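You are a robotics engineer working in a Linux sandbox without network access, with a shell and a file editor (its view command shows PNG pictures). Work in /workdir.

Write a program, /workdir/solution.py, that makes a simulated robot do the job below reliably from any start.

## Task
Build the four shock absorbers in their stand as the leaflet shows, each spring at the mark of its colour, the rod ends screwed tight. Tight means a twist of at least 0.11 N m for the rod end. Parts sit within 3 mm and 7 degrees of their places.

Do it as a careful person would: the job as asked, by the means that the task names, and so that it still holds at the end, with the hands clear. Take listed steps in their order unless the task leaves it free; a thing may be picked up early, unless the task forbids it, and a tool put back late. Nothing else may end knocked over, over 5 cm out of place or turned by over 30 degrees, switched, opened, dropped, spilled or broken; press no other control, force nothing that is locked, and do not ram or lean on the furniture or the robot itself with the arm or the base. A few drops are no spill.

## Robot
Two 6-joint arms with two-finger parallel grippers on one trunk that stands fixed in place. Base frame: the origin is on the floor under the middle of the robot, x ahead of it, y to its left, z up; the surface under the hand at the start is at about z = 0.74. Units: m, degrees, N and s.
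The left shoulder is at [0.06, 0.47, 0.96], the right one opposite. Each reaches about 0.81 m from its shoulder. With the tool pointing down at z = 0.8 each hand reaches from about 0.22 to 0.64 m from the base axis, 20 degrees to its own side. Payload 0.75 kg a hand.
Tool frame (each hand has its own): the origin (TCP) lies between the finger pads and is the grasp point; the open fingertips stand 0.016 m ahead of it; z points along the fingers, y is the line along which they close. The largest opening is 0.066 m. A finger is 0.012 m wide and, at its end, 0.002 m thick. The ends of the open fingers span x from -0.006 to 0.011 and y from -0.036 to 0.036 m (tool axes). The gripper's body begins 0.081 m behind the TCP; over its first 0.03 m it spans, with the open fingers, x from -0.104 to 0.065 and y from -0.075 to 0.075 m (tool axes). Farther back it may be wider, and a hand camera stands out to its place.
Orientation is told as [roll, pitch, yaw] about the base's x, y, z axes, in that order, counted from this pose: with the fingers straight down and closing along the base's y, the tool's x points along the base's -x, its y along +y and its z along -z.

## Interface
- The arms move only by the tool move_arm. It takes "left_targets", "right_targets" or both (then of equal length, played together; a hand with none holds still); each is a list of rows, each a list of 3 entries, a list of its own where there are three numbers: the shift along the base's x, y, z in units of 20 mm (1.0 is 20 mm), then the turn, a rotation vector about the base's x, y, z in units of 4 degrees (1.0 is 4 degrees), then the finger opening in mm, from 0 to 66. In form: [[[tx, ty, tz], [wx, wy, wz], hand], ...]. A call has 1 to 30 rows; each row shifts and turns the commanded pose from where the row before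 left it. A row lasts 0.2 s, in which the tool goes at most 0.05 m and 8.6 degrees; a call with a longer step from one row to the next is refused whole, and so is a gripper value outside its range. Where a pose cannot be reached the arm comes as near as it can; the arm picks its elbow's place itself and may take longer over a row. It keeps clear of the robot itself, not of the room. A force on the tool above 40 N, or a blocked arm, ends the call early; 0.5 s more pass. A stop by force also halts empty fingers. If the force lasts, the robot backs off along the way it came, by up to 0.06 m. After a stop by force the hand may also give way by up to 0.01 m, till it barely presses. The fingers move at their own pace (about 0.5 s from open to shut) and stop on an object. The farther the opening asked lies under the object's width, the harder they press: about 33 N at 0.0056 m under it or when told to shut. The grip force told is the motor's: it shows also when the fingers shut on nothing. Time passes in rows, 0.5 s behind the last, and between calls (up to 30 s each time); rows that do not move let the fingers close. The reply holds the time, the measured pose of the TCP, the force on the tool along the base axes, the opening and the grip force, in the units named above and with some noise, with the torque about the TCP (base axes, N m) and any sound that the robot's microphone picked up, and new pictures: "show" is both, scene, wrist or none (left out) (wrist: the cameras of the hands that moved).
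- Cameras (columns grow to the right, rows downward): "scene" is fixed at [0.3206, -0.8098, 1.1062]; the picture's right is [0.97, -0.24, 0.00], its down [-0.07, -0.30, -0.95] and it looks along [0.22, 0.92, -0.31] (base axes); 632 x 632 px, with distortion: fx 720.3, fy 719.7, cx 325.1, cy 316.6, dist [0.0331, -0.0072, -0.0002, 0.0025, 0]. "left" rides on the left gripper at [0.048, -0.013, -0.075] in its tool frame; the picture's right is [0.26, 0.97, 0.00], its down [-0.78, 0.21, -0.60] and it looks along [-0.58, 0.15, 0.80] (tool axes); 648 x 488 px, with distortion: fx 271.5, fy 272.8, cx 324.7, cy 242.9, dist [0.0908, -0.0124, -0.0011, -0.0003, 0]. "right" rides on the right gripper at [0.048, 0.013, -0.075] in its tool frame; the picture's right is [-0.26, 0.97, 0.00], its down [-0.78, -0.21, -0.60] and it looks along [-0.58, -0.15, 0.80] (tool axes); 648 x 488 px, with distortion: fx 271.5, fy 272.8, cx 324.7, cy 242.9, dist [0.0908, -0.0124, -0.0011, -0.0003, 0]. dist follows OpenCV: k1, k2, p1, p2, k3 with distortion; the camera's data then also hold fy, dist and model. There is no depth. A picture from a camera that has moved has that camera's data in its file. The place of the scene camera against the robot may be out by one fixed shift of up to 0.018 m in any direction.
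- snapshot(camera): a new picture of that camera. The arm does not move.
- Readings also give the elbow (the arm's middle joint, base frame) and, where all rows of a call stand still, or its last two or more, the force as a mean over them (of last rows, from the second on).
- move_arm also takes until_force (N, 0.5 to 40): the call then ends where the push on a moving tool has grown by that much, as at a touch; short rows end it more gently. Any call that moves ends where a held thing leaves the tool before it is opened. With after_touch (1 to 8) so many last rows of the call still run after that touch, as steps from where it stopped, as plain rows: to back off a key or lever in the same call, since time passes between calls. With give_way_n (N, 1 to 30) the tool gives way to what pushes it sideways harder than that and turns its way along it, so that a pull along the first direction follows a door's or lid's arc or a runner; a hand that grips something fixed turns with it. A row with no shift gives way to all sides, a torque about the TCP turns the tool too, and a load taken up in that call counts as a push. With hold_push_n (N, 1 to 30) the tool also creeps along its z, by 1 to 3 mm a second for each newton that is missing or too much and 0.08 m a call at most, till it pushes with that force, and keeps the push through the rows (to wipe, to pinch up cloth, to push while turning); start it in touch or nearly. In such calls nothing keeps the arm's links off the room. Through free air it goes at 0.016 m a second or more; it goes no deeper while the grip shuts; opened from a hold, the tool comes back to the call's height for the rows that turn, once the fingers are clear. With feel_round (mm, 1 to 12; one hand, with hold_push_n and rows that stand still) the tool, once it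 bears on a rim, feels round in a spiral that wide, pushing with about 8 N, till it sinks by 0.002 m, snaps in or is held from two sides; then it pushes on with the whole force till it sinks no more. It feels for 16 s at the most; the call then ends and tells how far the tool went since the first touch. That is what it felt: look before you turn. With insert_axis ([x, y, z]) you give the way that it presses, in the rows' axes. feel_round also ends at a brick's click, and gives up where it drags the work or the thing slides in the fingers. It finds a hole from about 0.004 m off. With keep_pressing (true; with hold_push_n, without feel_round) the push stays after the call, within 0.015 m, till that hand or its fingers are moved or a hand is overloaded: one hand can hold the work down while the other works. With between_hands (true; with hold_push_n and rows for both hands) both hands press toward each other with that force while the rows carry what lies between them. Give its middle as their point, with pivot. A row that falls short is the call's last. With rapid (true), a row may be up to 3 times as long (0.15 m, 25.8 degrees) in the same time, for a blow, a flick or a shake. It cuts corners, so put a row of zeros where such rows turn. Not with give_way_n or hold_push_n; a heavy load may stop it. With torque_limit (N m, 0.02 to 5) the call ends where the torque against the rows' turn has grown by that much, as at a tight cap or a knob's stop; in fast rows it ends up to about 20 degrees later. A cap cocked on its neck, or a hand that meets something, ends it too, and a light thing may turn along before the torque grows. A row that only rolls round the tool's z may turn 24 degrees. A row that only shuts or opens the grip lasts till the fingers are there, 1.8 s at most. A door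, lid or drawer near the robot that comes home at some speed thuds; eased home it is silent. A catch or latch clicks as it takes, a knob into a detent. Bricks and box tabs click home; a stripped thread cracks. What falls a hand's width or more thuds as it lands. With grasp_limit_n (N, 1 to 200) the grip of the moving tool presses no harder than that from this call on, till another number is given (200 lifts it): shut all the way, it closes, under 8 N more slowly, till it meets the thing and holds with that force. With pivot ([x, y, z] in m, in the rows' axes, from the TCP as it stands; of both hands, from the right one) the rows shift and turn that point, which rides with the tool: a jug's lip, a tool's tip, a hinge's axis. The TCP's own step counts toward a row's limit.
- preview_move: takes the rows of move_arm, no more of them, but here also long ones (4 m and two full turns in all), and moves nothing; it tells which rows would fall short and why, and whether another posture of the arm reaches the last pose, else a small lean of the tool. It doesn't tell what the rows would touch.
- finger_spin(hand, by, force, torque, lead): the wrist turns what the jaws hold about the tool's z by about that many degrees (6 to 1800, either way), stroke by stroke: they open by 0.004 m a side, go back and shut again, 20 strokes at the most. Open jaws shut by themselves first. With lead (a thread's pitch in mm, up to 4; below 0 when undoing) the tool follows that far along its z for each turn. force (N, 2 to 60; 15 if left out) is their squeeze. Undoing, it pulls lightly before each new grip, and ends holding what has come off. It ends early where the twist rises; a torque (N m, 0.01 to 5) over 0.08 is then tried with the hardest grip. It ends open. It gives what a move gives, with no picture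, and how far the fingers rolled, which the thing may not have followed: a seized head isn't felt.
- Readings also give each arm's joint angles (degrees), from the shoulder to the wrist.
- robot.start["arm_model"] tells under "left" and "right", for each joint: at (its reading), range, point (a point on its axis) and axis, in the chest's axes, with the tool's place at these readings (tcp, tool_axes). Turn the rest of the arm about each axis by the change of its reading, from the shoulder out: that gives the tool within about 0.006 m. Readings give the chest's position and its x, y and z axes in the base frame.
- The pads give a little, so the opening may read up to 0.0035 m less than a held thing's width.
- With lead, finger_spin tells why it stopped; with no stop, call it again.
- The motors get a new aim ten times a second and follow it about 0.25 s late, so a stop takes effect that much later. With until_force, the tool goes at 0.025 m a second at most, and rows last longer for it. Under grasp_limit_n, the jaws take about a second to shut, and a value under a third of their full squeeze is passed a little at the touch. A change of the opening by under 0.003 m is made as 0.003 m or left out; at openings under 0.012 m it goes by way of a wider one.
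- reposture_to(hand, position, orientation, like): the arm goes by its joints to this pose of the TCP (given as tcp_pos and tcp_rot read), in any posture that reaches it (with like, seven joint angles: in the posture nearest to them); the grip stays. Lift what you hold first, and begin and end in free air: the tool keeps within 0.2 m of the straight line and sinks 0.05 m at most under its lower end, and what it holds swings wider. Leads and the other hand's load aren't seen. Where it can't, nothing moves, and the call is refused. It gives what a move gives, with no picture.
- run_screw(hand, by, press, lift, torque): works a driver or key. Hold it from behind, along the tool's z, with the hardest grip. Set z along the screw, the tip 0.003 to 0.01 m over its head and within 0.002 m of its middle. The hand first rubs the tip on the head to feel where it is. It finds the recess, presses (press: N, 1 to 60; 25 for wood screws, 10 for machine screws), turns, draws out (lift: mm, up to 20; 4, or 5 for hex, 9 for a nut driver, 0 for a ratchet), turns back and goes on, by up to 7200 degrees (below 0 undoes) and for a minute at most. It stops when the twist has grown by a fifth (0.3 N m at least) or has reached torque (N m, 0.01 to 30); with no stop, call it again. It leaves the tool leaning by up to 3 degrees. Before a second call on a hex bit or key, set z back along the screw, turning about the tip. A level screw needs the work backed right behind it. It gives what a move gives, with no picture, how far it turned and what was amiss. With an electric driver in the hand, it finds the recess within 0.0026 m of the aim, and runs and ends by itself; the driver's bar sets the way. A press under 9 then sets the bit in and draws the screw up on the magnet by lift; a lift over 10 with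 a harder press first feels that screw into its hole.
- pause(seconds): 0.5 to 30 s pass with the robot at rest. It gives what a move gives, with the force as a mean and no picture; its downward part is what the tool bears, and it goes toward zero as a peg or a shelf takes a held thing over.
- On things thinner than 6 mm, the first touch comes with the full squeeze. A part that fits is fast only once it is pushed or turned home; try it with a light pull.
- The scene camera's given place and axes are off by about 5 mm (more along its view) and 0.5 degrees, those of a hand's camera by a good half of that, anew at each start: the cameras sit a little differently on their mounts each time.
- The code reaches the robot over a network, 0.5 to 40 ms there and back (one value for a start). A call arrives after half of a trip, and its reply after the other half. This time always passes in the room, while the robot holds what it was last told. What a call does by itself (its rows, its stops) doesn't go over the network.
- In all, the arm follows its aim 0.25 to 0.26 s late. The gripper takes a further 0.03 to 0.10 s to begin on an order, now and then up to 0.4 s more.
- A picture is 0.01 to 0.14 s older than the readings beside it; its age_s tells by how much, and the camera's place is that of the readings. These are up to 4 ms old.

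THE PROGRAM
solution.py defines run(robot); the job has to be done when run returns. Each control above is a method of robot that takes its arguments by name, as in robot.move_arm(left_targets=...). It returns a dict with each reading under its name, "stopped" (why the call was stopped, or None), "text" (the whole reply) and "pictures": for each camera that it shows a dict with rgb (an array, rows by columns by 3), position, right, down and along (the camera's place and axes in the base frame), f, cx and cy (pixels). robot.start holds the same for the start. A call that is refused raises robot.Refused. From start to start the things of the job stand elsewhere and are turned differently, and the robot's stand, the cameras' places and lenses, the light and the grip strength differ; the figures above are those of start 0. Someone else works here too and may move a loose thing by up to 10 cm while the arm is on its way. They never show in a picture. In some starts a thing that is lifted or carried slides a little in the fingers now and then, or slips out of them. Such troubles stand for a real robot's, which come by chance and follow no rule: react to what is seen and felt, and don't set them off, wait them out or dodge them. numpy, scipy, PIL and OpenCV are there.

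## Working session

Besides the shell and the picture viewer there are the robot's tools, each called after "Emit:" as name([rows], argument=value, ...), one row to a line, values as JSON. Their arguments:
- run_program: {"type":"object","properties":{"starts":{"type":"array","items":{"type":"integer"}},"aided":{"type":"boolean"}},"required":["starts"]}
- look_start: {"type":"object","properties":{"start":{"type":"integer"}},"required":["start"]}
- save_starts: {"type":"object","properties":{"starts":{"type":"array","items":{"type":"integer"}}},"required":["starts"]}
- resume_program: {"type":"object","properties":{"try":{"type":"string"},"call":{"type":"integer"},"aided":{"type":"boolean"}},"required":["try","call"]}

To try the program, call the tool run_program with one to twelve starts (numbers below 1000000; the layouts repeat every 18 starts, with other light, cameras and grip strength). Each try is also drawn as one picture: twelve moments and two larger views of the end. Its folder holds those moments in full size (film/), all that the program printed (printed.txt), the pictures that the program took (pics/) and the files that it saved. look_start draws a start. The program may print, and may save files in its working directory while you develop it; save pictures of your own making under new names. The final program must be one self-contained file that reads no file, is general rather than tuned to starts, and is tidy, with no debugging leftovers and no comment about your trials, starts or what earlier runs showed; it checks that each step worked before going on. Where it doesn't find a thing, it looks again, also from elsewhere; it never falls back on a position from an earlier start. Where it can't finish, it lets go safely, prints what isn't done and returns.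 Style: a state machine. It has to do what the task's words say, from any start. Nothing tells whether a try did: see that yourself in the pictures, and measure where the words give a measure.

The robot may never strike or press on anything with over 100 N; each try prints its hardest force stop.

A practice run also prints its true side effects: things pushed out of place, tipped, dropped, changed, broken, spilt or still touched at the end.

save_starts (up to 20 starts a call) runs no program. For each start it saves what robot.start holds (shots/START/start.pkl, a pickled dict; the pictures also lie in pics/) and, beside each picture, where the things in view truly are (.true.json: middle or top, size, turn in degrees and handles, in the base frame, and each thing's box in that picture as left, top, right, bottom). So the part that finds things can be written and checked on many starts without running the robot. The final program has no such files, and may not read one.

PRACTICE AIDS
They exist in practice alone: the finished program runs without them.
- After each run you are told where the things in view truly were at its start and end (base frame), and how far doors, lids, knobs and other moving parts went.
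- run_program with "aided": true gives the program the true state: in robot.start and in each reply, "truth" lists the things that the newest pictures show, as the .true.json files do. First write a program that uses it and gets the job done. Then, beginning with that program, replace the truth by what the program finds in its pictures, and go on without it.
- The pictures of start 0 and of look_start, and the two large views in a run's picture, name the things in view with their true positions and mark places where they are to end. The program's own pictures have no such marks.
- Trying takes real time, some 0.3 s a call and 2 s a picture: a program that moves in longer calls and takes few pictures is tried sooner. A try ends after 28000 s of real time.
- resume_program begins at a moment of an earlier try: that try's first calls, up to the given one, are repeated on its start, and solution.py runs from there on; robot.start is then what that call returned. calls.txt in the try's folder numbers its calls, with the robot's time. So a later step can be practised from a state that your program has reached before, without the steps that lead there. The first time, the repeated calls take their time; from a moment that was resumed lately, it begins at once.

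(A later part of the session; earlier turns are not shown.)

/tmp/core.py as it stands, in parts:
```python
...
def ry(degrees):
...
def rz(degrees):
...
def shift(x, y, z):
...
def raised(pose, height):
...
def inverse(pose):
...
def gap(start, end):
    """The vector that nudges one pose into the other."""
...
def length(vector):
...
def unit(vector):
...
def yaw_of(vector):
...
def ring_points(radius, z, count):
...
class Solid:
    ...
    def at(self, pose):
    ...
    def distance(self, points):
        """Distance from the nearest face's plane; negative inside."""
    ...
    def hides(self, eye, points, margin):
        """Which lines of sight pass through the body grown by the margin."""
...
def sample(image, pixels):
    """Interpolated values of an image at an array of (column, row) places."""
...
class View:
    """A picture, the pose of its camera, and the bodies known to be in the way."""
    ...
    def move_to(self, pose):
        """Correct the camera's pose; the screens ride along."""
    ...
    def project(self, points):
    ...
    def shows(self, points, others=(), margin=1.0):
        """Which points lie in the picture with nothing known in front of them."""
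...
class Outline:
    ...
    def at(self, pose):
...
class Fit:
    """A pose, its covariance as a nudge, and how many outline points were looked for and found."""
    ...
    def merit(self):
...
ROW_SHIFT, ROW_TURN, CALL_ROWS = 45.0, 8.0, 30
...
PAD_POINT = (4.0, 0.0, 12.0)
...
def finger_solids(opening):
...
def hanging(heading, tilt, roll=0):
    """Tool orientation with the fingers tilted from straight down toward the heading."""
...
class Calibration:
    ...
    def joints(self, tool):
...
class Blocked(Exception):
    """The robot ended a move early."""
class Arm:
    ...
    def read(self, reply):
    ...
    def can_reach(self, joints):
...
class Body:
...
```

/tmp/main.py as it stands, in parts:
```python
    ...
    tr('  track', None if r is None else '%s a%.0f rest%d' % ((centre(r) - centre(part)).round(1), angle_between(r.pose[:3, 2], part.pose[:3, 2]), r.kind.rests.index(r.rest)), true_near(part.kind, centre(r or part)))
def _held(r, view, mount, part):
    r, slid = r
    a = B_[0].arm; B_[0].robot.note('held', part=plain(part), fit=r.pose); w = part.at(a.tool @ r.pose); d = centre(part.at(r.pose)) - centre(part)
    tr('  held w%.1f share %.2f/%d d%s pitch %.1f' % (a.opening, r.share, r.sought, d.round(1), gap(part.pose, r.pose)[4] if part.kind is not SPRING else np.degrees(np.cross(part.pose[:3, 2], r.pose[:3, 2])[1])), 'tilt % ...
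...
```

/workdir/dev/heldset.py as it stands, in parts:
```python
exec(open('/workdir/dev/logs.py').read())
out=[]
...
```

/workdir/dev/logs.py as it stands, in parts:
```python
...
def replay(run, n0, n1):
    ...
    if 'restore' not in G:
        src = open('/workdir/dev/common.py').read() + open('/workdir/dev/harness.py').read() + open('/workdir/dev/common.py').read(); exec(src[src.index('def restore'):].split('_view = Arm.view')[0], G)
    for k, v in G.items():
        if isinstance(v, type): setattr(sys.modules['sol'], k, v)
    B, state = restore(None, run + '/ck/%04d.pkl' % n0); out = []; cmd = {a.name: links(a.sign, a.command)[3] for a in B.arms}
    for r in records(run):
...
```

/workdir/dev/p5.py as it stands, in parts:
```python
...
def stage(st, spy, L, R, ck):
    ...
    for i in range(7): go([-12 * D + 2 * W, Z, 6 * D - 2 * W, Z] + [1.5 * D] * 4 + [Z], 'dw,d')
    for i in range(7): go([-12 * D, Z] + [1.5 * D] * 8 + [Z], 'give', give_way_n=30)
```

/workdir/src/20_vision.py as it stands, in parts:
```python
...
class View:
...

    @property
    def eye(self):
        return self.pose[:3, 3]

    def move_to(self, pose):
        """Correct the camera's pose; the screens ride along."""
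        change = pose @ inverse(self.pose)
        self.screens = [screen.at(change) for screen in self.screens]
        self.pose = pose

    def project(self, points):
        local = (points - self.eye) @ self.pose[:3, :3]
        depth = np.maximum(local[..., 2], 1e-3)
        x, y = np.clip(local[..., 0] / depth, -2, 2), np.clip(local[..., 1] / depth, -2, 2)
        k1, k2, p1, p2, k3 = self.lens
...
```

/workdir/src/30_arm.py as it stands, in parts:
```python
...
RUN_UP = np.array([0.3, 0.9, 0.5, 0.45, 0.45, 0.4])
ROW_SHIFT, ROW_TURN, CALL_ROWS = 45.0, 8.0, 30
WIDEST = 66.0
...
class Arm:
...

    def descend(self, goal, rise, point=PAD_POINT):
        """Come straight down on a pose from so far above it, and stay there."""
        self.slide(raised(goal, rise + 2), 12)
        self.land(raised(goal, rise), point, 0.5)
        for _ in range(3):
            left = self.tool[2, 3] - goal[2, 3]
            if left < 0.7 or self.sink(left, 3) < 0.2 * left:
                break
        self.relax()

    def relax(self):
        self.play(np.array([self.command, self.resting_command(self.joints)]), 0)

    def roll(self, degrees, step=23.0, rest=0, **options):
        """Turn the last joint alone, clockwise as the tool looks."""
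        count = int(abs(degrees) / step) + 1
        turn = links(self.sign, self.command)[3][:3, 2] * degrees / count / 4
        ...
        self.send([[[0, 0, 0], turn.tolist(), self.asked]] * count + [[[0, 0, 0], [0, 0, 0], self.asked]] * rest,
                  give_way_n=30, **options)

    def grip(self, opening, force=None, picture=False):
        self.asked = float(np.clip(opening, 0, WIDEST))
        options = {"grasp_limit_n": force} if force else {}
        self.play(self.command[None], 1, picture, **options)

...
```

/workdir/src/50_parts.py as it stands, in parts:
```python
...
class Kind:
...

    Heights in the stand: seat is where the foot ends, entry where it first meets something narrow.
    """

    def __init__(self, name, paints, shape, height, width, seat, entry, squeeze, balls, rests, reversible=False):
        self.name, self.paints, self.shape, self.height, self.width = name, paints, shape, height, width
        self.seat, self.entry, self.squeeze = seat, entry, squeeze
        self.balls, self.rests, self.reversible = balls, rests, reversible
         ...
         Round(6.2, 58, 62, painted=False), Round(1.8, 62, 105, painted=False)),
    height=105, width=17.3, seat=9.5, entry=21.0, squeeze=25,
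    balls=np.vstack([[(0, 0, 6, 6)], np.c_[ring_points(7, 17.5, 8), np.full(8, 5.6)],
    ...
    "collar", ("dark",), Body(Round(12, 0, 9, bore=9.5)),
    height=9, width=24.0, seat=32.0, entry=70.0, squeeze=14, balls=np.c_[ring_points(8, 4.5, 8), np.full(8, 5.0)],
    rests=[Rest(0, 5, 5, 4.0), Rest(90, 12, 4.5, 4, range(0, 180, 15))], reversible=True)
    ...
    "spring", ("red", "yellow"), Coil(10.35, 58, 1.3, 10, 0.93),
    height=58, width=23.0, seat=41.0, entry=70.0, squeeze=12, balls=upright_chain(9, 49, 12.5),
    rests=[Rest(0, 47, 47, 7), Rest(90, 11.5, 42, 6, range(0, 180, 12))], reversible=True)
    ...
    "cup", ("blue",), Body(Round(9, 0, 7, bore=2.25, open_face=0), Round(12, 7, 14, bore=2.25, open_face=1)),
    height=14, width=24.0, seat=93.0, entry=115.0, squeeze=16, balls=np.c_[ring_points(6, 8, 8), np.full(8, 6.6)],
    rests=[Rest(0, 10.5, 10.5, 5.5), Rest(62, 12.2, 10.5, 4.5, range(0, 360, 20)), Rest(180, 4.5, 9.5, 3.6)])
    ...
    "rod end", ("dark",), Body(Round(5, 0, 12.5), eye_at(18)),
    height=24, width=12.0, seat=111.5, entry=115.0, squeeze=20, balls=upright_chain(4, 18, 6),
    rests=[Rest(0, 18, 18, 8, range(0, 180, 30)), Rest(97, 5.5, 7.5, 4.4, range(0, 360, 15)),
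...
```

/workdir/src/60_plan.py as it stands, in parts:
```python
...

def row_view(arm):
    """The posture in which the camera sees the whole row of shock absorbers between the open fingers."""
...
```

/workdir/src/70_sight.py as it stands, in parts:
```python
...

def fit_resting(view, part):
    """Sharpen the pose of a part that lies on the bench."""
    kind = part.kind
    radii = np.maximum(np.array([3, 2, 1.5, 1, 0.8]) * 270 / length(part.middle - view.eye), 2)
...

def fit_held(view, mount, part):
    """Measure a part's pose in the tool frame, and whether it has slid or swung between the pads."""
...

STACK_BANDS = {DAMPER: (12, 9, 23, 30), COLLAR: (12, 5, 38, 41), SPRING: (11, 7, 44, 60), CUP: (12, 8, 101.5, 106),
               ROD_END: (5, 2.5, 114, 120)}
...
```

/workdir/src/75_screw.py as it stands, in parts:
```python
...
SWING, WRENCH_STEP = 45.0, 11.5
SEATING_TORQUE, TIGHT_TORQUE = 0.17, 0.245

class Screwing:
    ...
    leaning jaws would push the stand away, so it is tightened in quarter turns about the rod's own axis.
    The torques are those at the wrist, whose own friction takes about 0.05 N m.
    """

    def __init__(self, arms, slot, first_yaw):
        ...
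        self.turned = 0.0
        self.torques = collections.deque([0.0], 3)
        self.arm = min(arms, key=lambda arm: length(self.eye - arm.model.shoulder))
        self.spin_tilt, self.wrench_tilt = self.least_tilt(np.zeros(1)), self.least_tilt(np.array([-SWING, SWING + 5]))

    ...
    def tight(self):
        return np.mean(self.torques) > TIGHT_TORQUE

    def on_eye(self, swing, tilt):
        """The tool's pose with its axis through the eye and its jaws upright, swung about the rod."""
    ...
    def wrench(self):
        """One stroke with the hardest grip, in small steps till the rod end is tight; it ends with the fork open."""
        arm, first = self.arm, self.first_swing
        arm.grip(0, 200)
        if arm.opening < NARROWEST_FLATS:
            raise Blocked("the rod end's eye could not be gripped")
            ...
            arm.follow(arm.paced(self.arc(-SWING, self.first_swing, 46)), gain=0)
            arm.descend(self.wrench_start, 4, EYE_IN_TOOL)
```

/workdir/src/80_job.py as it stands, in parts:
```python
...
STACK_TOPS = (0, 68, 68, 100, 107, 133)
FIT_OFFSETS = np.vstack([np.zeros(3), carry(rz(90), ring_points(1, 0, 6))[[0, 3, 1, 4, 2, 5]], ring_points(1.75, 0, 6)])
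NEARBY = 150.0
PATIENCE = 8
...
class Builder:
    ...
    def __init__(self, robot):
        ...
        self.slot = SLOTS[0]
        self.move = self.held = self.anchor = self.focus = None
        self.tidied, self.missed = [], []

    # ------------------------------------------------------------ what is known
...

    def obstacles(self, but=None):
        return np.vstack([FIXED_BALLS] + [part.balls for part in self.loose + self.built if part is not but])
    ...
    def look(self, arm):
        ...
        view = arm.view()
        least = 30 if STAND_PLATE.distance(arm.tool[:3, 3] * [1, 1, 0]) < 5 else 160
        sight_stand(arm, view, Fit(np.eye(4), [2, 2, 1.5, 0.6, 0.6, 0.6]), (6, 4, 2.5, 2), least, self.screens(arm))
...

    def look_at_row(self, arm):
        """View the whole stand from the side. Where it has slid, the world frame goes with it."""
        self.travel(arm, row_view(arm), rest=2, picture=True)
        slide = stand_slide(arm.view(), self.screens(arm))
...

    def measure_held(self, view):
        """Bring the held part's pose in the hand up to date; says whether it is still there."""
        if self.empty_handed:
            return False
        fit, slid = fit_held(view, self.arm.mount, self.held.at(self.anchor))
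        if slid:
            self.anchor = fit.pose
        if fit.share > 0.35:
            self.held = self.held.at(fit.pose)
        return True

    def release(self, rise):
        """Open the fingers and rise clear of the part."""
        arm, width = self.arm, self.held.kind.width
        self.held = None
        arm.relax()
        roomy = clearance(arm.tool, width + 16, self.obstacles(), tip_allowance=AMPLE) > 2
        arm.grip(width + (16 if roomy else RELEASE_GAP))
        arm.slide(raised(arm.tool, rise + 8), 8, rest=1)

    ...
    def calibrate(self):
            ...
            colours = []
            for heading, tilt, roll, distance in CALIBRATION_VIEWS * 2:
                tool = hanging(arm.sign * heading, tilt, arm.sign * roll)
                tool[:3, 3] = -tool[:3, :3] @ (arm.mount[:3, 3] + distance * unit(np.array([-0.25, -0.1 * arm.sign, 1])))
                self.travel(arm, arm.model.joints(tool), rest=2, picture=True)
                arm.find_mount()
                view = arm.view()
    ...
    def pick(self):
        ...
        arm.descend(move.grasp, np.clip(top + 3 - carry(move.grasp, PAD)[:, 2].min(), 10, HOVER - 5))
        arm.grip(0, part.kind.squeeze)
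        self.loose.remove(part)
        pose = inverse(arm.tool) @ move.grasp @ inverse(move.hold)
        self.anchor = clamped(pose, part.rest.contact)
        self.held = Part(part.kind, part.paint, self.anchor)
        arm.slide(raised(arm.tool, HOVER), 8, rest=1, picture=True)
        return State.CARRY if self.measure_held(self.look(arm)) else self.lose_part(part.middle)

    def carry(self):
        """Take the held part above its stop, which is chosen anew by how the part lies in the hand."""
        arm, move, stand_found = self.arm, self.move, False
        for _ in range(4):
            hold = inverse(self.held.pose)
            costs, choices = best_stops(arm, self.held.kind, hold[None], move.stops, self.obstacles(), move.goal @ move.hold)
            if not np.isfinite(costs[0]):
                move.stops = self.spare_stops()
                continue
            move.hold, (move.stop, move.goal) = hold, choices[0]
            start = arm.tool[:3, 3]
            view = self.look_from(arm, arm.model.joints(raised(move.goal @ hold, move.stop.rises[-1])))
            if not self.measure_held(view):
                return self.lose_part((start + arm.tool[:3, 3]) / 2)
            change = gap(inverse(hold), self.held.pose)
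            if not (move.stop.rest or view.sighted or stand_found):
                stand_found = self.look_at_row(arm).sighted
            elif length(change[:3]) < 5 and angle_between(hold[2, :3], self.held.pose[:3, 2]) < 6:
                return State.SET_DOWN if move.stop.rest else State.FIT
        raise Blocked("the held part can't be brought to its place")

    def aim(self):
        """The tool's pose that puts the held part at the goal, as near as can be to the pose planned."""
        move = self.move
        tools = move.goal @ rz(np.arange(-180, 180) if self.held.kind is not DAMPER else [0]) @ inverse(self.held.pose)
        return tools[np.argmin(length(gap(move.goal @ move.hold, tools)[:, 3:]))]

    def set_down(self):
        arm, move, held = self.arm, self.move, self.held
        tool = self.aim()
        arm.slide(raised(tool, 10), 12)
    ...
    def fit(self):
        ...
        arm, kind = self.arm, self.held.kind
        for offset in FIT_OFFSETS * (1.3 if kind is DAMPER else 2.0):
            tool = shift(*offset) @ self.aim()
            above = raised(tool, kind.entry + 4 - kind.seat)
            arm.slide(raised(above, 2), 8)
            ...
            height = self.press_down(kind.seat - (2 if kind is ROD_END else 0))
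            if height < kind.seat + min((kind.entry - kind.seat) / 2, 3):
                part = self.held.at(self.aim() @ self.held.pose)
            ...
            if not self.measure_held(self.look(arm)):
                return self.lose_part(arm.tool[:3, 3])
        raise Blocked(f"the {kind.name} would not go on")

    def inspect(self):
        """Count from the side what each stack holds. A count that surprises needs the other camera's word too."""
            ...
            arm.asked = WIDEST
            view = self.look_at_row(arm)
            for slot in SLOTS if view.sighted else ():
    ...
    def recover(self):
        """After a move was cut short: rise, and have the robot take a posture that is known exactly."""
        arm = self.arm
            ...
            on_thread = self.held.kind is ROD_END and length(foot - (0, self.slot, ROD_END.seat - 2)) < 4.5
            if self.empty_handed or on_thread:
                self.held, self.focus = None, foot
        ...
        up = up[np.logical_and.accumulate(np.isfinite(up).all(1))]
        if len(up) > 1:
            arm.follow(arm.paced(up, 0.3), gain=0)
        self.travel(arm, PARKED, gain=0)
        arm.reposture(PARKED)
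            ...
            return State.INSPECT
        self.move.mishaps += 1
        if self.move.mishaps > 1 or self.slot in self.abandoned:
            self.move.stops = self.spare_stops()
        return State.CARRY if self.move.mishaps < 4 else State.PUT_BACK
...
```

```bash
cd /workdir && cat > /tmp/ed2.py <<'E'
exec(open('/workdir/dev/ed.py').read())
# descend re-check
between('    def descend(self, goal, rise, point=PAD_POINT):', '    def relax(self):', '''    def descend(self, goal, rise, point=PAD_POINT):
        """Come straight down on a pose from so far above it, and stay there."""
        for tolerance in (2.7, 3.3, 4.5):
            self.slide(raised(goal, rise + 2), 12)
            self.land(raised(goal, rise), point, 0.5)
            for _ in range(3):
                left = self.tool[2, 3] - goal[2, 3]
                if left < 0.7 or self.sink(left, 3) < 0.2 * left:
                    break
            self.relax()
            error = carry(self.tool, point) - carry(goal, point)
            if max(0.9 * length(error[:2]), abs(error[2])) < tolerance:
                return
        raise Blocked("the hand does not get to its place")

''')
sub('''    def roll(self, degrees, step=23.0, rest=0, **options):
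        """Turn the last joint alone, clockwise as the tool looks."""
        count = int(abs(degrees) / step) + 1''', '''    def roll(self, degrees, rest=0):
        """Turn the last joint alone, clockwise as the tool looks."""
        count = int(abs(degrees) / ROW_ROLL) + 1''')
sub('''                  give_way_n=30, **options)''', '''                  give_way_n=30)''')
sub('ROW_SHIFT, ROW_TURN, CALL_ROWS = 45.0, 8.0, 30', 'ROW_SHIFT, ROW_TURN, ROW_ROLL, CALL_ROWS = 45.0, 8.0, 23.0, 30')
sub('''    def grip(self, opening, force=None, picture=False):''', '''    def grip(self, opening, force=None):''')
sub('''self.play(self.command[None], 1, picture, **options)''', '''self.play(self.command[None], 1, **options)''')
# stand views
sub('''def row_view(arm):''', '''def stand_view(arm, heading=30, tilt=10, roll=0, distance=270):
    """A posture in which the camera sees the stand from so far, clear of the fingers even when they are shut."""
    tool = hanging(arm.sign * heading, tilt, arm.sign * roll)
    tool[:3, 3] = -tool[:3, :3] @ (arm.mount[:3, 3] + distance * unit(np.array([-0.25, -0.1 * arm.sign, 1])))
    return arm.model.joints(tool)


def row_view(arm):''')
sub('''            for heading, tilt, roll, distance in CALIBRATION_VIEWS * 2:
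                tool = hanging(arm.sign * heading, tilt, arm.sign * roll)
                tool[:3, 3] = -tool[:3, :3] @ (arm.mount[:3, 3] + distance * unit(np.array([-0.25, -0.1 * arm.sign, 1])))
                self.travel(arm, arm.model.joints(tool), rest=2, picture=True)
''', '''            for setting in CALIBRATION_VIEWS * 2:
                self.travel(arm, stand_view(arm, *setting), rest=2, picture=True)
''')
sub('least = 30 if', 'least = 22 if')
sub('''    def look_at_row(self, arm):
        """View the whole stand from the side. Where it has slid, the world frame goes with it."""
        self.travel(arm, row_view(arm), rest=2, picture=True)''', '''    def look_at_stand(self, arm):
        """View the whole stand, from the side if the hand is empty. Where it has slid, the world frame goes with it."""
        self.travel(arm, stand_view(arm) if self.held else row_view(arm), rest=2, picture=True)''')
sub('view = self.look_at_row(arm)', 'view = self.look_at_stand(arm)')
# held part
between('    def measure_held(self, view):', '    def release(self, rise):', '''    def measure_held(self, view):
        """Bring the held part's pose in the hand up to date; says whether it is still there."""
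        if self.empty_handed:
            return False
        fit, slid = fit_held(view, self.arm.mount, self.held, self.anchors)
        if slid:
            self.anchors = [self.anchors[0], fit.pose]
        if fit.share > 0.35:
            self.held = self.held.at(fit.pose)
        return True

    def measure_roll(self, view):
        """Take the way that a held damper's eye faces from a view, where that differs clearly from what was thought."""
        roll = eye_roll(view, self.arm.tool @ self.held.pose)
        if abs(roll) > 7:
            self.held = self.held.at(self.held.pose @ rz(roll))
            self.anchors = [anchor @ rz(roll) for anchor in self.anchors]

''')
sub('''        self.move = self.held = self.anchor = self.focus = None
        self.tidied, self.missed = [], []
''', '''        self.move = self.held = self.focus = None
        self.anchors, self.tidied, self.missed = [], [], []
        self.caught = False
''')
between('        arm.grip(0, part.kind.squeeze)', '    def aim(self):', '''        arm.grip(0, part.kind.squeeze)
        self.loose.remove(part)
        self.focus = part.middle
        if arm.opening > part.kind.width + 1.2:
            raise Blocked(f"the fingers met something beside the {part.kind.name}")
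        self.anchors = [clamped(inverse(arm.tool) @ move.grasp @ inverse(move.hold), part.rest.contact)]
        arm.slide(raised(arm.tool, HOVER), 8, rest=1, picture=True)
        self.held, self.focus = Part(part.kind, part.paint, self.anchors[0]), None
        return State.CARRY if self.measure_held(self.look(arm)) else self.lose_part(part.middle)

    def carry(self):
        """Take the held part above its stop, which is chosen anew by how the part lies in the hand."""
        arm, move, stand_checked = self.arm, self.move, False
        for _ in range(5):
            hold = inverse(self.held.pose)
            costs, choices = best_stops(arm, self.held.kind, hold[None], move.stops, self.obstacles(), move.goal @ move.hold)
            if not np.isfinite(costs[0]):
                move.stops = self.spare_stops()
                continue
            move.hold, (move.stop, move.goal) = hold, choices[0]
            start = arm.tool[:3, 3]
            view = self.look_from(arm, arm.model.joints(raised(move.goal @ hold, move.stop.rises[-1])))
            if not self.measure_held(view):
                return self.lose_part((start + arm.tool[:3, 3]) / 2)
            if self.held.kind is DAMPER and (move.mishaps or not move.part.racked):
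                self.measure_roll(view)
            if not (move.stop.rest or view.sighted or stand_checked):
                self.look_at_stand(arm)
                stand_checked = True
            elif self.strayed < 1:
                return State.SET_DOWN if move.stop.rest else State.FIT
        raise Blocked("the held part can't be brought to its place")

''')
between('    def aim(self):', '    def set_down(self):', '')
sub('''    def obstacles(self, but=None):''', '''    @property
    def aim(self):
        """The tool's pose that puts the held part at the goal, as near as can be to the pose planned."""
        move = self.move
        tools = move.goal @ rz(np.arange(-180, 180) if self.held.kind is not DAMPER else [0]) @ inverse(self.held.pose)
        return tools[np.argmin(length(gap(move.goal @ move.hold, tools)[:, 3:]))]

    @property
    def strayed(self):
        """How far the aim lies from the pose planned, as a share of what the plan leaves room for."""
        change = gap(self.move.goal @ self.move.hold, self.aim)
        return max(length(change[:3]) / 5, length(change[3:]) / 7)

    def obstacles(self, but=None):''')
sub('self.aim()', 'self.aim', 0)
between('        for offset in FIT_OFFSETS *', '            above = raised(', '''        for x, y, turn in SLOT_TRIES if kind is DAMPER else ROD_TRIES:
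            tool = shift(x, y + self.slot, 0) @ rz(turn) @ shift(0, -self.slot, 0) @ self.aim
''')
sub('if height < kind.seat + min((kind.entry - kind.seat) / 2, 3):', 'if height < kind.seat + kind.slack:')
sub('''                return self.lose_part(arm.tool[:3, 3])
        raise Blocked(f"the {kind.name} would not go on")''', '''                return self.lose_part(arm.tool[:3, 3])
            if self.strayed > 2:
                break
        raise Blocked(f"the {kind.name} would not go on")''')
between('FIT_OFFSETS = ', 'NEARBY = ', '''SLOT_TRIES = ((0, 0, 0), (0, 1.3, 0), (0, 0.4, 7), (0, 0.4, -7), (0, -1.3, 0), (-1.1, 0.6, 0), (1.1, 0.6, 0),
              (-1.1, -0.6, 0), (1.1, -0.6, 0), (0, 0.4, 13), (0, 0.4, -13), (-2.3, 0, 0), (2.3, 0, 0))
ROD_TRIES = np.vstack([np.zeros(3), carry(rz(90), ring_points(2, 0, 6))[[0, 3, 1, 4, 2, 5]], ring_points(3.5, 0, 6)])
''')
sub('''            if self.empty_handed or on_thread:''', '''            if self.empty_handed or on_thread or self.caught:''')
sub('''        if len(up) > 1:
            arm.follow(arm.paced(up, 0.3), gain=0)
''', '''        self.caught = True
        if len(up) > 1:
            arm.follow(arm.paced(up, 0.3), gain=0)
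        self.caught = False
''')
sub('''        self.move.mishaps += 1
''', '''        self.move.mishaps += 1
        self.look_at_stand(arm)
''')
sub('''"""After a move was cut short: rise, and have the robot take a posture that is known exactly."""''',
    '''"""After a move was cut short: rise, letting go of what holds the hand down, and take a known posture."""''')
# kinds
sub('''    Heights in the stand: seat is where the foot ends, entry where it first meets something narrow.
''', '''    Heights in the stand: seat is where the foot ends, entry where it first meets something narrow.
    A part that bears within the slack above its seat is on.
''')
sub('''width, seat, entry, squeeze, balls, rests, reversible=False):''', '''width, seat, entry, slack, squeeze, balls, rests, reversible=False):''')
sub('self.seat, self.entry, self.squeeze = seat, entry, squeeze', 'self.seat, self.entry, self.slack, self.squeeze = seat, entry, slack, squeeze')
sub('entry=21.0, squeeze', 'entry=21.0, slack=3, squeeze')
sub('''entry=70.0, squeeze=14, balls''', '''entry=70.0, slack=3, squeeze=14,
    balls''')
sub('entry=70.0, squeeze=12', 'entry=70.0, slack=14, squeeze=12')
sub('''entry=115.0, squeeze=16, balls''', '''entry=115.0, slack=3, squeeze=16,
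    balls''')
sub('entry=115.0, squeeze=20', 'entry=115.0, slack=1.75, squeeze=20')
# sight
between('def fit_resting(view, part):', '    kind = part.kind', '''def eye_roll(view, pose):
    """The turn about its axis that puts a damper's brass ring where the view shows it; edge on, none shows."""
    eye = carry(inverse(pose), view.eye)
    ways = ring_points(1, 0, 36)
    ways = ways[6 - 3.5 * ways[:, 0] < min(7.5, 12 - 8.5 * (eye[2] - 6) / length(eye[:2]))]
    if len(ways) < 6:
        return 0.0
    rolls = yaw_of(eye) + np.arange(-80, 81)
    faces, red = pose @ rz(rolls) @ shift(3.5, 0, 6) @ ry(90), np.log(view.rgb[..., 0] + 10)
    ring, rim = (sample(red, view.project(carry(faces, np.vstack([radius * ways for radius in radii])))).mean(1)
                 for radii in ((2.2, 2.8), (4.0, 4.6)))
    roll = rolls[np.argmax(ring - rim)] if (ring - rim).max() > 0.3 else yaw_of(eye) + 90
    return (roll + 90) % 180 - 90


def fit_resting(view, part):
    """Sharpen the pose of a part that lies on the bench."""
''')
between('def fit_held(view, mount, part):', 'STACK_BANDS = ', '''def fit_held(view, mount, part, anchors):
    """Measure a part's pose in the tool frame, and whether it has slid or swung away from the anchors, its poses so far."""
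    own = copy.copy(view)
    own.move_to(mount)
    spring = part.kind is SPRING
    starts = rz(np.arange(0, 360, 60)) if spring else [np.eye(4)]

    def attempt(poses, doubt, starts):
        roll = 30 if spring else 0.5 if part.kind is DAMPER else 3
        return max((fit_part(own, part.at(pose), doubt, roll, starts, (9, 6, 4, 2.5, 2)) for pose in poses), key=Fit.merit)

    firm, slid = attempt(anchors, FIRM_DOUBT, starts), attempt(anchors[-1:], SLID_DOUBT, starts)
    if max(firm.share, slid.share) < (0.85 if spring else 0.6):
        pivot = shift(*PAD_POINT)
        poses = [pivot @ slip @ inverse(pivot) @ anchors[-1] for slip in SLIPS]
        poses += [anchors[-1] @ shift(0, 0, 3.3 * step) for step in (-4, -3, -2, -1, 1, 2) if spring]
        far = attempt(poses, SLID_DOUBT, starts[::3])
        if far.merit() > (1.0 if spring else 1.3) * slid.merit():
            slid = attempt([far.pose], SLID_DOUBT, starts)
    return (slid, True) if slid.merit() > 1.25 * firm.merit() + 4 and slid.share > 0.5 else (firm, False)


''')
# screwing
sub('SEATING_TORQUE, TIGHT_TORQUE = 0.17, 0.245', 'SEATING_TORQUE, SLIPPING_TORQUE, TIGHT_TORQUE = 0.17, 0.15, 0.195')
sub('''    The torques are those at the wrist, whose own friction takes about 0.05 N m.
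''', '''    The torques are those at the wrist, with a margin for its friction.
''')
sub('''        self.torques = collections.deque([0.0], 3)
''', '''        self.torques = collections.deque([0.0], 3)
        self.slipping = False
''')
sub('return np.mean(self.torques) > TIGHT_TORQUE', 'return np.mean(self.torques) > (SLIPPING_TORQUE if self.slipping else TIGHT_TORQUE)')
between('''        """One stroke with the hardest grip''', '''            arm.descend(self.wrench_start''', '''        """One stroke with the hardest grip, till the rod end is tight or prises the jaws apart; it ends with them open."""
        arm, first = self.arm, self.first_swing
        arm.grip(0, 200)
        pinched = arm.opening
        if pinched < NARROWEST_FLATS:
            raise Blocked("the rod end's eye could not be gripped")
        swings = np.linspace(first, -SWING, int((first + SWING) / WRENCH_STEP) + 2)
        for before, swing in zip(swings, swings[1:]):
            self.turn(before, swing)
            self.slipping = arm.opening > pinched + 0.8 and np.mean(self.torques) > SLIPPING_TORQUE
            if self.tight:
                break
        arm.grip(FORK)
        if not self.tight:
            arm.follow(arm.paced(self.arc(-SWING, self.first_swing, 46)), gain=0)
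''')
sub('def _held(r, view, mount, part):\n    r, slid = r\n', 'def _held(r, view, mount, part, anchors):\n    r, slid = r; part = part.at(anchors[-1])\n')
E
python /tmp/ed2.py && ./build.sh final && cat dev/core_loader.py && python dev/ramps.py 038 2>&1 | head -50
```

```text
import glob as _g
exec(compile(''.join(open(f).read() for f in sorted(_g.glob('/workdir/src/[0-9]*.py'))), '/tmp/core.py', 'exec'))
open('/tmp/core.py', 'w').write(''.join(open(f).read() for f in sorted(_g.glob('/workdir/src/[0-9]*.py'))))
np.set_printoptions(precision=2, suppress=True, linewidth=200)
import types as _t, sys as _s
_m = _t.ModuleType('sol'); _m.__dict__.update({k: v for k, v in globals().items() if isinstance(v, type)}); _s.modules['sol'] = _m
onset base noise past@.195 past@end first3 slope spin
[[2120.     -3.1     1.52  -43.25  125.     -4.33    0.05    1.25]
 [2133.     -1.88    1.98  104.52  134.4    -3.      0.14    3.2 ]
 [2160.      0.51    2.65  121.4   152.      0.      0.17    4.62]
 [2182.      3.3     3.48  141.23  180.4     2.93    0.2     6.03]
 [2295.      5.94   12.1   146.5   186.      5.      0.21    6.69]]
```

```bash
cd /workdir && cat dev/ramps.py; python dev/ramps.py 038 -a 2>&1 | cut -c1-200 | head -50
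```

```text
import sys, glob, re, numpy as np
np.set_printoptions(suppress=True,linewidth=200)
rows=[]
for f in sorted(glob.glob('/workdir/runs/%s_start*/trace.txt'%sys.argv[1]), key=lambda f:int(re.findall(r'start(\d+)',f)[0])):
    s=re.findall(r'start(\d+)',f)[0]; A=[];T=[];last=0; spin=[]
    for l in open(f):
        if l.startswith('  posture'): A=[];T=[];spin=[]; name=l.split()[1]; tilt=l.split()[-1]
        if l.startswith('  spin'):
            last=int(l.split()[1]); m=re.search(r': (-?\d+) w',l); spin.append(int(m[1]) if m else np.nan)
        if l.startswith('  wrench'):
            end=int(l.split()[1]); t=[int(x) for x in re.search(r': ([-\d ]+) w',l)[1].split()]
            A+=list(np.linspace(last,end,len(t)+1)[1:]); T+=t; last=end
            if 'TIGHT' in l:
                a,t=np.array(A),np.array(T,float); best=None
                for a0 in np.arange(2040,2300,5):
                    b=np.mean(t-0.18*np.maximum(a-a0,0)); e=np.std(t-0.18*np.maximum(a-a0,0))+(abs(b)/12)**2
                    if best is None or e<best[0]: best=(e,a0,b)
                m3=np.convolve(t,np.ones(3)/3,'valid'); k=a[2:][np.argmax(m3>19.5)]
                sl=np.polyfit(a[a>best[1]+10],t[a>best[1]+10],1)[0]
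                rows.append((best[1],best[2],best[0],k-best[1],a[-1]-best[1],t[:3].mean(),sl,np.nanmean(spin)))
                if '-a' in sys.argv: print(s,name,tilt,np.round(rows[-1],2))
rows=np.array(rows); print('onset base noise past@.195 past@end first3 slope spin'); print(np.percentile(rows,[0,10,50,90,100],axis=0).round(2))
0 right 18 [2120.     -2.6     1.52  137.25  171.     -2.      0.17    6.  ]
0 right 28 [2185.     -1.67    3.15  124.5   181.     -3.33    0.15    6.08]
0 left 21 [2165.     -2.47    3.52  142.43  165.     -2.33    0.17    5.58]
0 left 12 [2155.      3.82    2.54  113.    125.      4.      0.2     4.17]
1 right 15 [2140.     -1.22    2.34  119.    164.     -1.67    0.17    6.69]
1 right 25 [2180.     -1.3     2.61  130.75  142.     -1.      0.19    4.62]
1 left 21 [2160.     -3.1     3.45  140.86  186.     -4.33    0.15    5.25]
1 left 13 [2165.     -0.73    2.44  122.14  156.     -3.      0.19    4.92]
2 right 5 [2135.      1.81    2.18  115.75  149.      1.      0.18    5.  ]
2 right 14 [2160.     -0.36    1.91  142.86  154.     -0.33    0.17    6.17]
2 left 10 [2165.     -0.48    3.1   135.25  180.     -1.33    0.13    3.46]
3 right 18 [2130.      0.8     2.79  124.75  136.      0.67    0.17    5.23]
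3 left 11 [2160.      0.35    3.15  128.33  151.      1.      0.16    4.58]
3 left 2 [2155.      2.07    3.33  113.2   158.      2.      0.14    3.83]
3 left 0 [2150.      3.28    3.52  101.5   146.      2.67    0.16    1.25]
4 right 15 [2145.      0.9     2.01  121.4   155.      0.33    0.16    4.85]
4 right 25 [2210.      0.31    5.09  105.    183.     -1.33    0.09    4.23]
5 right 17 [2185.      0.85    3.38  117.25  151.      1.67    0.16    5.69]
7 right 16 [2125.     -1.55    2.53  130.4   176.     -1.67    0.14    1.77]
7 left 10 [2165.      1.44    2.93  103.8   138.     -2.      0.2     4.  ]
7 left 1 [2155.      1.91    2.32  107.75  142.      1.33    0.2     4.17]
7 left 0 [2150.      1.94    3.15  116.75  161.      3.33    0.14    2.92]
10 right 8 [2165.      2.69    2.65  116.43  139.      1.33    0.17    4.83]
10 right 18 [2180.      2.49    2.2   113.25  147.      0.      0.16    6.38]
10 left 12 [2155.      1.21    2.4   116.33  139.      0.67    0.21    5.67]
10 left 3 [2145.      4.39    1.94  106.5   140.      4.      0.16    4.33]
11 right 6 [2125.      0.37    2.75  127.8   162.      0.33    0.18    4.38]
11 right 16 [2155.     -0.29    2.95  141.8   153.     -1.33    0.17    3.38]
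11 left 11 [2160.     -2.19    3.15  136.    181.     -3.      0.14    4.  ]
13 right 8 [2135.      3.32    2.32  105.5   128.      2.67    0.19    4.08]
13 right 17 [2155.     -0.92    2.37  123.5   157.     -2.67    0.2     4.75]
13 left 11 [2165.      0.51    1.82  129.43  152.      0.      0.18    3.83]
13 left 2 [2165.      3.13    2.97  100.    145.      5.      0.16    5.67]
16 right 25 [2295.      5.94   12.1   -43.25  126.     -3.67    0.05    5.46]
16 left 20 [2170.     -0.51    3.14  146.5   169.     -1.      0.15    4.83]
16 left 12 [2170.      0.22    2.31  121.    132.     -0.67    0.21    4.5 ]
16 left 4 [2165.      2.36    2.51  127.5   150.      2.      0.16    2.08]
onset base noise past@.195 past@end first3 slope spin
[[2120.     -3.1     1.52  -43.25  125.     -4.33    0.05    1.25]
 [2133.     -1.88    1.98  104.52  134.4    -3.      0.14    3.2 ]
 [2160.      0.51    2.65  121.4   152.      0.      0.17    4.62]
 [2182.      3.3     3.48  141.23  180.4     2.93    0.2     6.03]
 [2295.      5.94   12.1   146.5   186.      5.      0.21    6.69]]
```

```bash
cd /workdir && cat > /tmp/ed3.py <<'E'
exec(open('/workdir/dev/ed.py').read())
sub('        self.slipping = False\n', '        self.tight = False\n')
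between('''    @property
    def tight(self):
        return np.mean''', '    def on_eye(', '')
sub('''            self.slipping = arm.opening > pinched + 0.8 and np.mean(self.torques) > SLIPPING_TORQUE
''', '''            self.tight = np.mean(self.torques) > (PRISING_TORQUE if arm.opening > pinched + 0.8 else TIGHT_TORQUE)
''')
sub('SEATING_TORQUE, SLIPPING_TORQUE, TIGHT_TORQUE', 'SEATING_TORQUE, PRISING_TORQUE, TIGHT_TORQUE')
sub('''        """One stroke with the hardest grip, till the rod end is tight or prises the jaws apart; it ends with them open."""''',
'''        """One stroke with the hardest grip, in small steps till the rod end is tight; it ends with the fork open.

        Where the eye begins to prise the jaws apart, less torque will do, since a slip could loosen it again.
        """''')
E
python /tmp/ed3.py; export OMP_NUM_THREADS=1 OPENBLAS_NUM_THREADS=1; cat > /tmp/c1.py <<'E'
exec(open('/workdir/dev/logs.py').read())
G=globals(); src=open('/workdir/dev/harness.py').read(); exec(src[src.index('def restore'):].split('_view = Arm.view')[0],G)
for k,v in list(G.items()):
    if isinstance(v,type): setattr(sys.modules['sol'],k,v)
def ck(run,word,nth=0):
    n=[int(l.split()[1][1:]) for l in open(run+'/trace.txt') if l.startswith(word.split('|')[0]) and word.split('|')[-1] in l][nth]
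    return restore(None,run+'/ck/%04d.pkl'%n)[0]
E
cat /tmp/c1.py > dev/cks.py; cat > /tmp/c2.py <<'E'
exec(open('/workdir/dev/cks.py').read())
for s in (0,3,10,16):
    run='runs/038_start%d'%s
    for kind in KINDS:
        out=[]
        for nth in (0,-1):
            n=[int(l.split()[1][1:]) for l in open(run+'/trace.txt') if l.startswith('APPROACH') and kind.name in l and '->' not in l][nth]
            m=[int(l.split()[1][1:]) for l in open(run+'/trace.txt') if l.startswith('CARRY') and int(l.split()[1][1:])>n][0]
            B=restore(None,run+'/ck/%04d.pkl'%m)[0]; arm=B.arm; q=stand_view(arm); T=arm.model.tool(q)
            r=views(run)[0]; v=View(picture(run,r['crc']),T@arm.mount,[x.at(T) for x in finger_solids(arm.opening)])
            o=STAND_OUTLINE; o=o[~STAND_BLOCK.hides(v.eye,o.points,-.2)]
            out+=[arm.name,v.shows(o.points,B.stack_solids+[B.held.solid.at(T)],2.0).sum(),round(float(clearance(T,arm.opening,B.obstacles(),B.held.balls)),1),STAND_PLATE.distance(T[:3,3]*[1,1,0]).round()]
        print(s,kind.name,*out)
E
timeout 300 python /tmp/c2.py
```

```text
0 damper left 282 20.0 8.0 left 237 20.0 8.0
0 collar left 270 20.0 8.0 left 266 20.0 8.0
0 spring right 266 20.0 10.0 right 266 20.0 10.0
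0 cup left 270 20.0 8.0 right 267 20.0 10.0
0 rod end right 269 20.0 10.0 right 269 20.0 10.0
3 damper left 312 20.0 6.0 left 235 20.0 6.0
3 collar left 273 20.0 6.0 left 273 20.0 6.0
3 spring right 0 nan nan left 273 20.0 6.0
3 cup left 273 20.0 6.0 left 274 20.0 6.0
3 rod end right 0 nan nan right 0 nan nan
10 damper left 282 20.0 6.0 left 242 20.0 6.0
10 collar right 274 20.0 6.0 left 268 20.0 6.0
10 spring right 275 20.0 6.0 right 273 20.0 6.0
10 cup right 275 20.0 6.0 right 275 20.0 6.0
10 rod end right 269 20.0 6.0 right 269 20.0 6.0
16 damper left 263 20.0 9.0 left 233 20.0 9.0
16 collar left 266 20.0 9.0 left 266 20.0 9.0
16 spring right 0 nan nan left 266 20.0 9.0
16 cup right 0 nan nan left 266 20.0 9.0
16 rod end right 0 nan nan right 0 nan nan
```

```bash
cd /workdir && export OMP_NUM_THREADS=1 OPENBLAS_NUM_THREADS=1; cat > /tmp/c2.py <<'E'
exec(open('/workdir/dev/cks.py').read())
Bs=[]
for s in (0,1,3,7,10,13,16,4,5):
    run='runs/038_start%d'%s
    for kind in (DAMPER,SPRING,ROD_END):
        n=[int(l.split()[1][1:]) for l in open(run+'/trace.txt') if l.startswith('APPROACH') and kind.name in l and '->' not in l][-1]
        m=[int(l.split()[1][1:]) for l in open(run+'/trace.txt') if l.startswith('CARRY') and int(l.split()[1][1:])>n][0]
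        Bs.append(restore(None,run+'/ck/%04d.pkl'%m)[0])
r=views(run)[0]; pic=picture(run,r['crc'])
for st in list(CALIBRATION_VIEWS)+[(30,20,0,260),(30,25,0,260),(30,25,0,240),(30,30,0,260),(35,20,0,240),(20,25,0,260)]:
    C=[];N=[];R=[];Q=[]
    for B in Bs:
        for arm in B.arms:
            q=stand_view(arm,*st); C.append(joint_comfort(q)); Q.append(q[2])
            if np.isnan(q).any(): continue
            T=arm.model.tool(q); v=View(pic,T@arm.mount,[x.at(T) for x in finger_solids(B.arm.opening)])
            o=STAND_OUTLINE; o=o[~STAND_BLOCK.hides(v.eye,o.points,-.2)]
            N.append(v.shows(o.points,B.stack_solids+[B.held.solid.at(T)],2.0).sum()); R.append(float(clearance(T,B.arm.opening,B.obstacles(),B.held.balls)))
    print(st,'comfort',np.max(C).round(2),'q3',np.nanmin(Q).round(),'points',min(N),'room',min(R))
E
timeout 300 python /tmp/c2.py
```

```text
(30, 10, 0, 270) comfort inf q3 29.0 points 209 room 20.0
(65, 35, -30, 230) comfort 0.26 q3 87.0 points 85 room 12.28870786437604
(10, 40, 30, 200) comfort 0.0 q3 61.0 points 167 room 6.782260178464838
(40, 25, 60, 220) comfort 0.0 q3 59.0 points 168 room -10.248285540374843
(45, 20, -70, 200) comfort 0.01 q3 51.0 points 89 room 1.1833429561303213
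(30, 20, 0, 260) comfort 0.0 q3 52.0 points 220 room 20.0
(30, 25, 0, 260) comfort 0.0 q3 66.0 points 219 room 20.0
(30, 25, 0, 240) comfort 0.0 q3 63.0 points 226 room 16.295805184560983
(30, 30, 0, 260) comfort 0.0 q3 76.0 points 222 room 20.0
(35, 20, 0, 240) comfort 0.0 q3 52.0 points 214 room 10.648286152296535
(20, 25, 0, 260) comfort 0.0 q3 57.0 points 237 room 20.0
```

```bash
cd /workdir && export OMP_NUM_THREADS=1 OPENBLAS_NUM_THREADS=1; cat > /tmp/ed3.py <<'E'
exec(open('/workdir/dev/ed.py').read())
sub('heading=30, tilt=10, roll=0, distance=270', 'heading=30, tilt=25, roll=0, distance=260')
sub('''                self.travel(arm, stand_view(arm, *setting), rest=2, picture=True)
''', '''                posture = stand_view(arm, *setting)
                if not arm.can_reach(posture):
                    continue
                self.travel(arm, posture, rest=2, picture=True)
''')
E
python /tmp/ed3.py; python dev/heldset.py 038; cat > /tmp/c3.py <<'E'
exec(open('/workdir/dev/logs.py').read())
import time
H=pickle.load(open('/tmp/held.pkl','rb')); K={k.name:k for k in KINDS}
def job(kind):
    rows=[]; anchors=None
    for o in H:
        if o['kind']!=kind: continue
        if o['tag']=='PICK': anchors=[o['prior']]
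        v=view_of(o['run'],o['view']); t0=time.time(); part=Part(K[kind],o['paint'],anchors[-1])
        fit,slid=fit_held(v,o['view']['mount'],part,anchors)
        if slid: anchors=[anchors[0],fit.pose]
        if not o['t']: continue
        e=[]
        for P in (o['fit'],fit.pose):
            T=o['view']['tool']@P; d=np.array(o['t']['centre'])*1000-o['S']-carry(T,(0,0,K[kind].height/2)); e+=[d@T[:3,2],length(d-(d@T[:3,2])*T[:3,2])]
        rows.append((int(o['run'][14:]),o['n'],*e,fit.share,slid,time.time()-t0))
    rows=np.array(rows); s='%s %d\n'%(kind,len(rows))+str(np.percentile(rows[:,2:],[0,2,10,50,90,98,100],axis=0).round(2))
    return s+'\n'+str(rows[(abs(rows[:,2])>3)|(abs(rows[:,4])>3)|(rows[:,7]>0)|(rows[:,5]>3.2)].round(2)[:30])
import multiprocessing as mp
_m.job=job; job.__module__='sol'
for s in mp.Pool(2).imap(job,['spring','damper']): print(s)
E
timeout 550 python /tmp/c3.py
```

```text
708
spring 136
[[-11.54   0.27  -3.71   0.27   0.79   0.     0.27]
 [-10.76   0.33  -2.42   0.33   0.85   0.     0.28]
 [ -9.12   0.52  -1.61   0.5    0.9    0.     0.29]
 [ -1.09   1.11  -0.46   1.1    0.96   0.     0.34]
 [  0.51   1.81   0.52   1.75   1.     0.     0.6 ]
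 [  1.28   2.15   1.28   1.98   1.     1.     2.14]
 [  1.69   2.35   1.69   2.35   1.     1.     3.12]]
[[ 16.   317.    -3.67   1.2   -3.71   1.19   0.9    1.     2.09]
 [  4.   287.    -4.35   1.97  -0.16   1.5    0.94   1.     2.26]
 [  4.   288.    -6.64   0.85  -0.5    0.7    0.98   0.     0.69]
 [  4.   304.    -4.09   1.16   0.07   0.87   0.96   0.     0.83]
 [  4.   321.    -4.89   0.82   0.15   0.87   0.95   0.     0.49]
 [  4.   334.    -5.07   1.48  -0.73   1.38   0.95   0.     0.46]
 [  4.   346.    -6.16   1.12  -1.03   1.24   0.93   0.     0.47]
 [  4.   364.    -6.46   0.58  -0.91   0.57   0.95   1.     0.54]
 [  4.   380.    -6.78   1.35  -0.15   1.8    0.9    0.     0.52]
 [  4.   393.    -9.62   1.17  -0.38   0.5    1.     0.     0.48]
 [  4.   410.    -9.37   1.04  -0.32   1.28   0.99   0.     0.48]
 [  4.   427.    -6.14   1.1   -0.35   1.24   0.93   0.     0.45]
 [  4.   440.    -7.43   1.3   -1.05   1.59   0.95   0.     0.53]
 [  4.   452.    -7.55   1.63  -0.47   1.51   0.9    0.     0.44]
 [  4.   464.    -6.24   0.94  -0.45   0.42   0.95   0.     0.44]
 [  4.   482.    -7.18   1.34  -1.04   1.09   0.96   0.     0.46]
 [  4.   487.   -11.54   1.81  -1.79   1.98   1.     0.     0.45]
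 [  4.   497.   -10.34   1.71  -1.46   1.75   0.91   0.     0.48]
 [  4.   507.   -11.14   0.68  -1.23   0.71   0.91   0.     0.46]
 [  4.   522.   -10.82   1.02  -1.91   1.12   0.93   0.     0.46]
 [  4.   538.    -9.81   1.3   -1.16   1.49   0.92   0.     0.48]
 [  4.   553.   -10.58   0.9   -1.84   1.16   0.85   0.     0.48]
 [  4.   563.   -10.     1.29  -1.54   1.53   0.89   0.     0.48]
 [  4.   577.   -10.73   0.75  -1.48   0.9    0.85   1.     0.45]
 [  4.   592.   -10.47   1.3   -2.16   1.25   0.98   0.     0.47]
 [  5.   706.    -8.13   1.45  -1.6    1.31   0.95   1.     3.12]
 [  5.   708.    -7.26   1.39  -1.33   0.95   0.94   0.     0.38]
 [  5.   720.    -7.33   1.81  -1.07   1.47   0.89   0.     0.46]
 [  5.   738.    -6.55   2.09  -1.51   1.76   0.9    0.     0.55]
 [  5.   752.    -8.88   0.54  -1.     0.8    0.89   0.     0.45]]
damper 274
[[-1.55  0.12 -1.55  0.12  0.6   0.    0.08]
 [-1.05  0.22 -1.05  0.22  0.62  0.    0.09]
 [-0.11  0.55 -0.11  0.55  0.65  0.    0.09]
 [ 0.9   1.27  0.9   1.27  0.71  0.    0.09]
 [ 1.62  2.21  1.62  2.21  0.76  0.    0.16]
 [ 1.96  2.76  1.99  2.75  0.78  0.    0.23]
 [ 2.21  8.57  2.26  8.57  0.8   1.    1.34]]
[[ 11.   264.     0.35   1.52   0.35   1.52   0.68   1.     0.17]
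 [ 11.   380.     1.39   2.63   1.39   2.63   0.69   1.     0.21]
 [ 14.    72.     0.63   2.43   0.65   2.53   0.77   1.     1.33]
 [ 16.   133.     0.65   7.87   0.65   7.87   0.69   1.     1.34]
 [ 16.   135.     1.08   5.97   1.08   5.97   0.66   0.     0.17]
 [ 16.   137.     0.38   8.57   0.38   8.57   0.69   0.     0.14]
 [  2.   208.     1.3    4.45   1.3    4.45   0.74   0.     0.16]]
```

```bash
cd /workdir && export OMP_NUM_THREADS=1 OPENBLAS_NUM_THREADS=1; python dev/show.py 038 16 'damper' 170 | grep -A22 'APPROACH n12' | cut -c1-160 | head -40; cat > /tmp/c4.py <<'E'
exec(open('/workdir/dev/logs.py').read())
H=pickle.load(open('/tmp/held.pkl','rb')); ims=[]
for o in H:
    if o['run'].endswith('start16') and 125<o['n']<140:
        v=view_of(o['run'],o['view']); v.move_to(o['view']['mount'])
        if o['tag']=='PICK': A=o['prior']
        im=bright(v.rgb).copy()
        for P,c in ((A,(0,255,0)),(o['fit'],(255,0,0))):
            ol=DAMPER.shape.outline(carry(inverse(P),v.eye),EDGE_COLOURS['blue']).at(P)
            for p in v.project(ol.points): cv2.circle(im,(int(p[0]*16),int(p[1]*16)),10,c,-1,cv2.LINE_AA,4)
        ims.append(label(im,'%d %s'%(o['n'],o['tag'])))
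        f=fit_part(v,Part(DAMPER,'blue',A),FIRM_DOUBT,.5,[np.eye(4)],(9,6,4,2.5,2)); print(o['n'],f.found,f.sought,gap(A,f.pose).round(1),gap(A,o['fit']).round(1))
sheet(ims[:4],2)
E
python /tmp/c4.py
```

```text
Traceback (most recent call last):
  File "/tmp/c4.py", line 8, in <module>
    for P,c in ((A,(0,255,0)),(o['fit'],(255,0,0))):
                 ^
NameError: name 'A' is not defined
```

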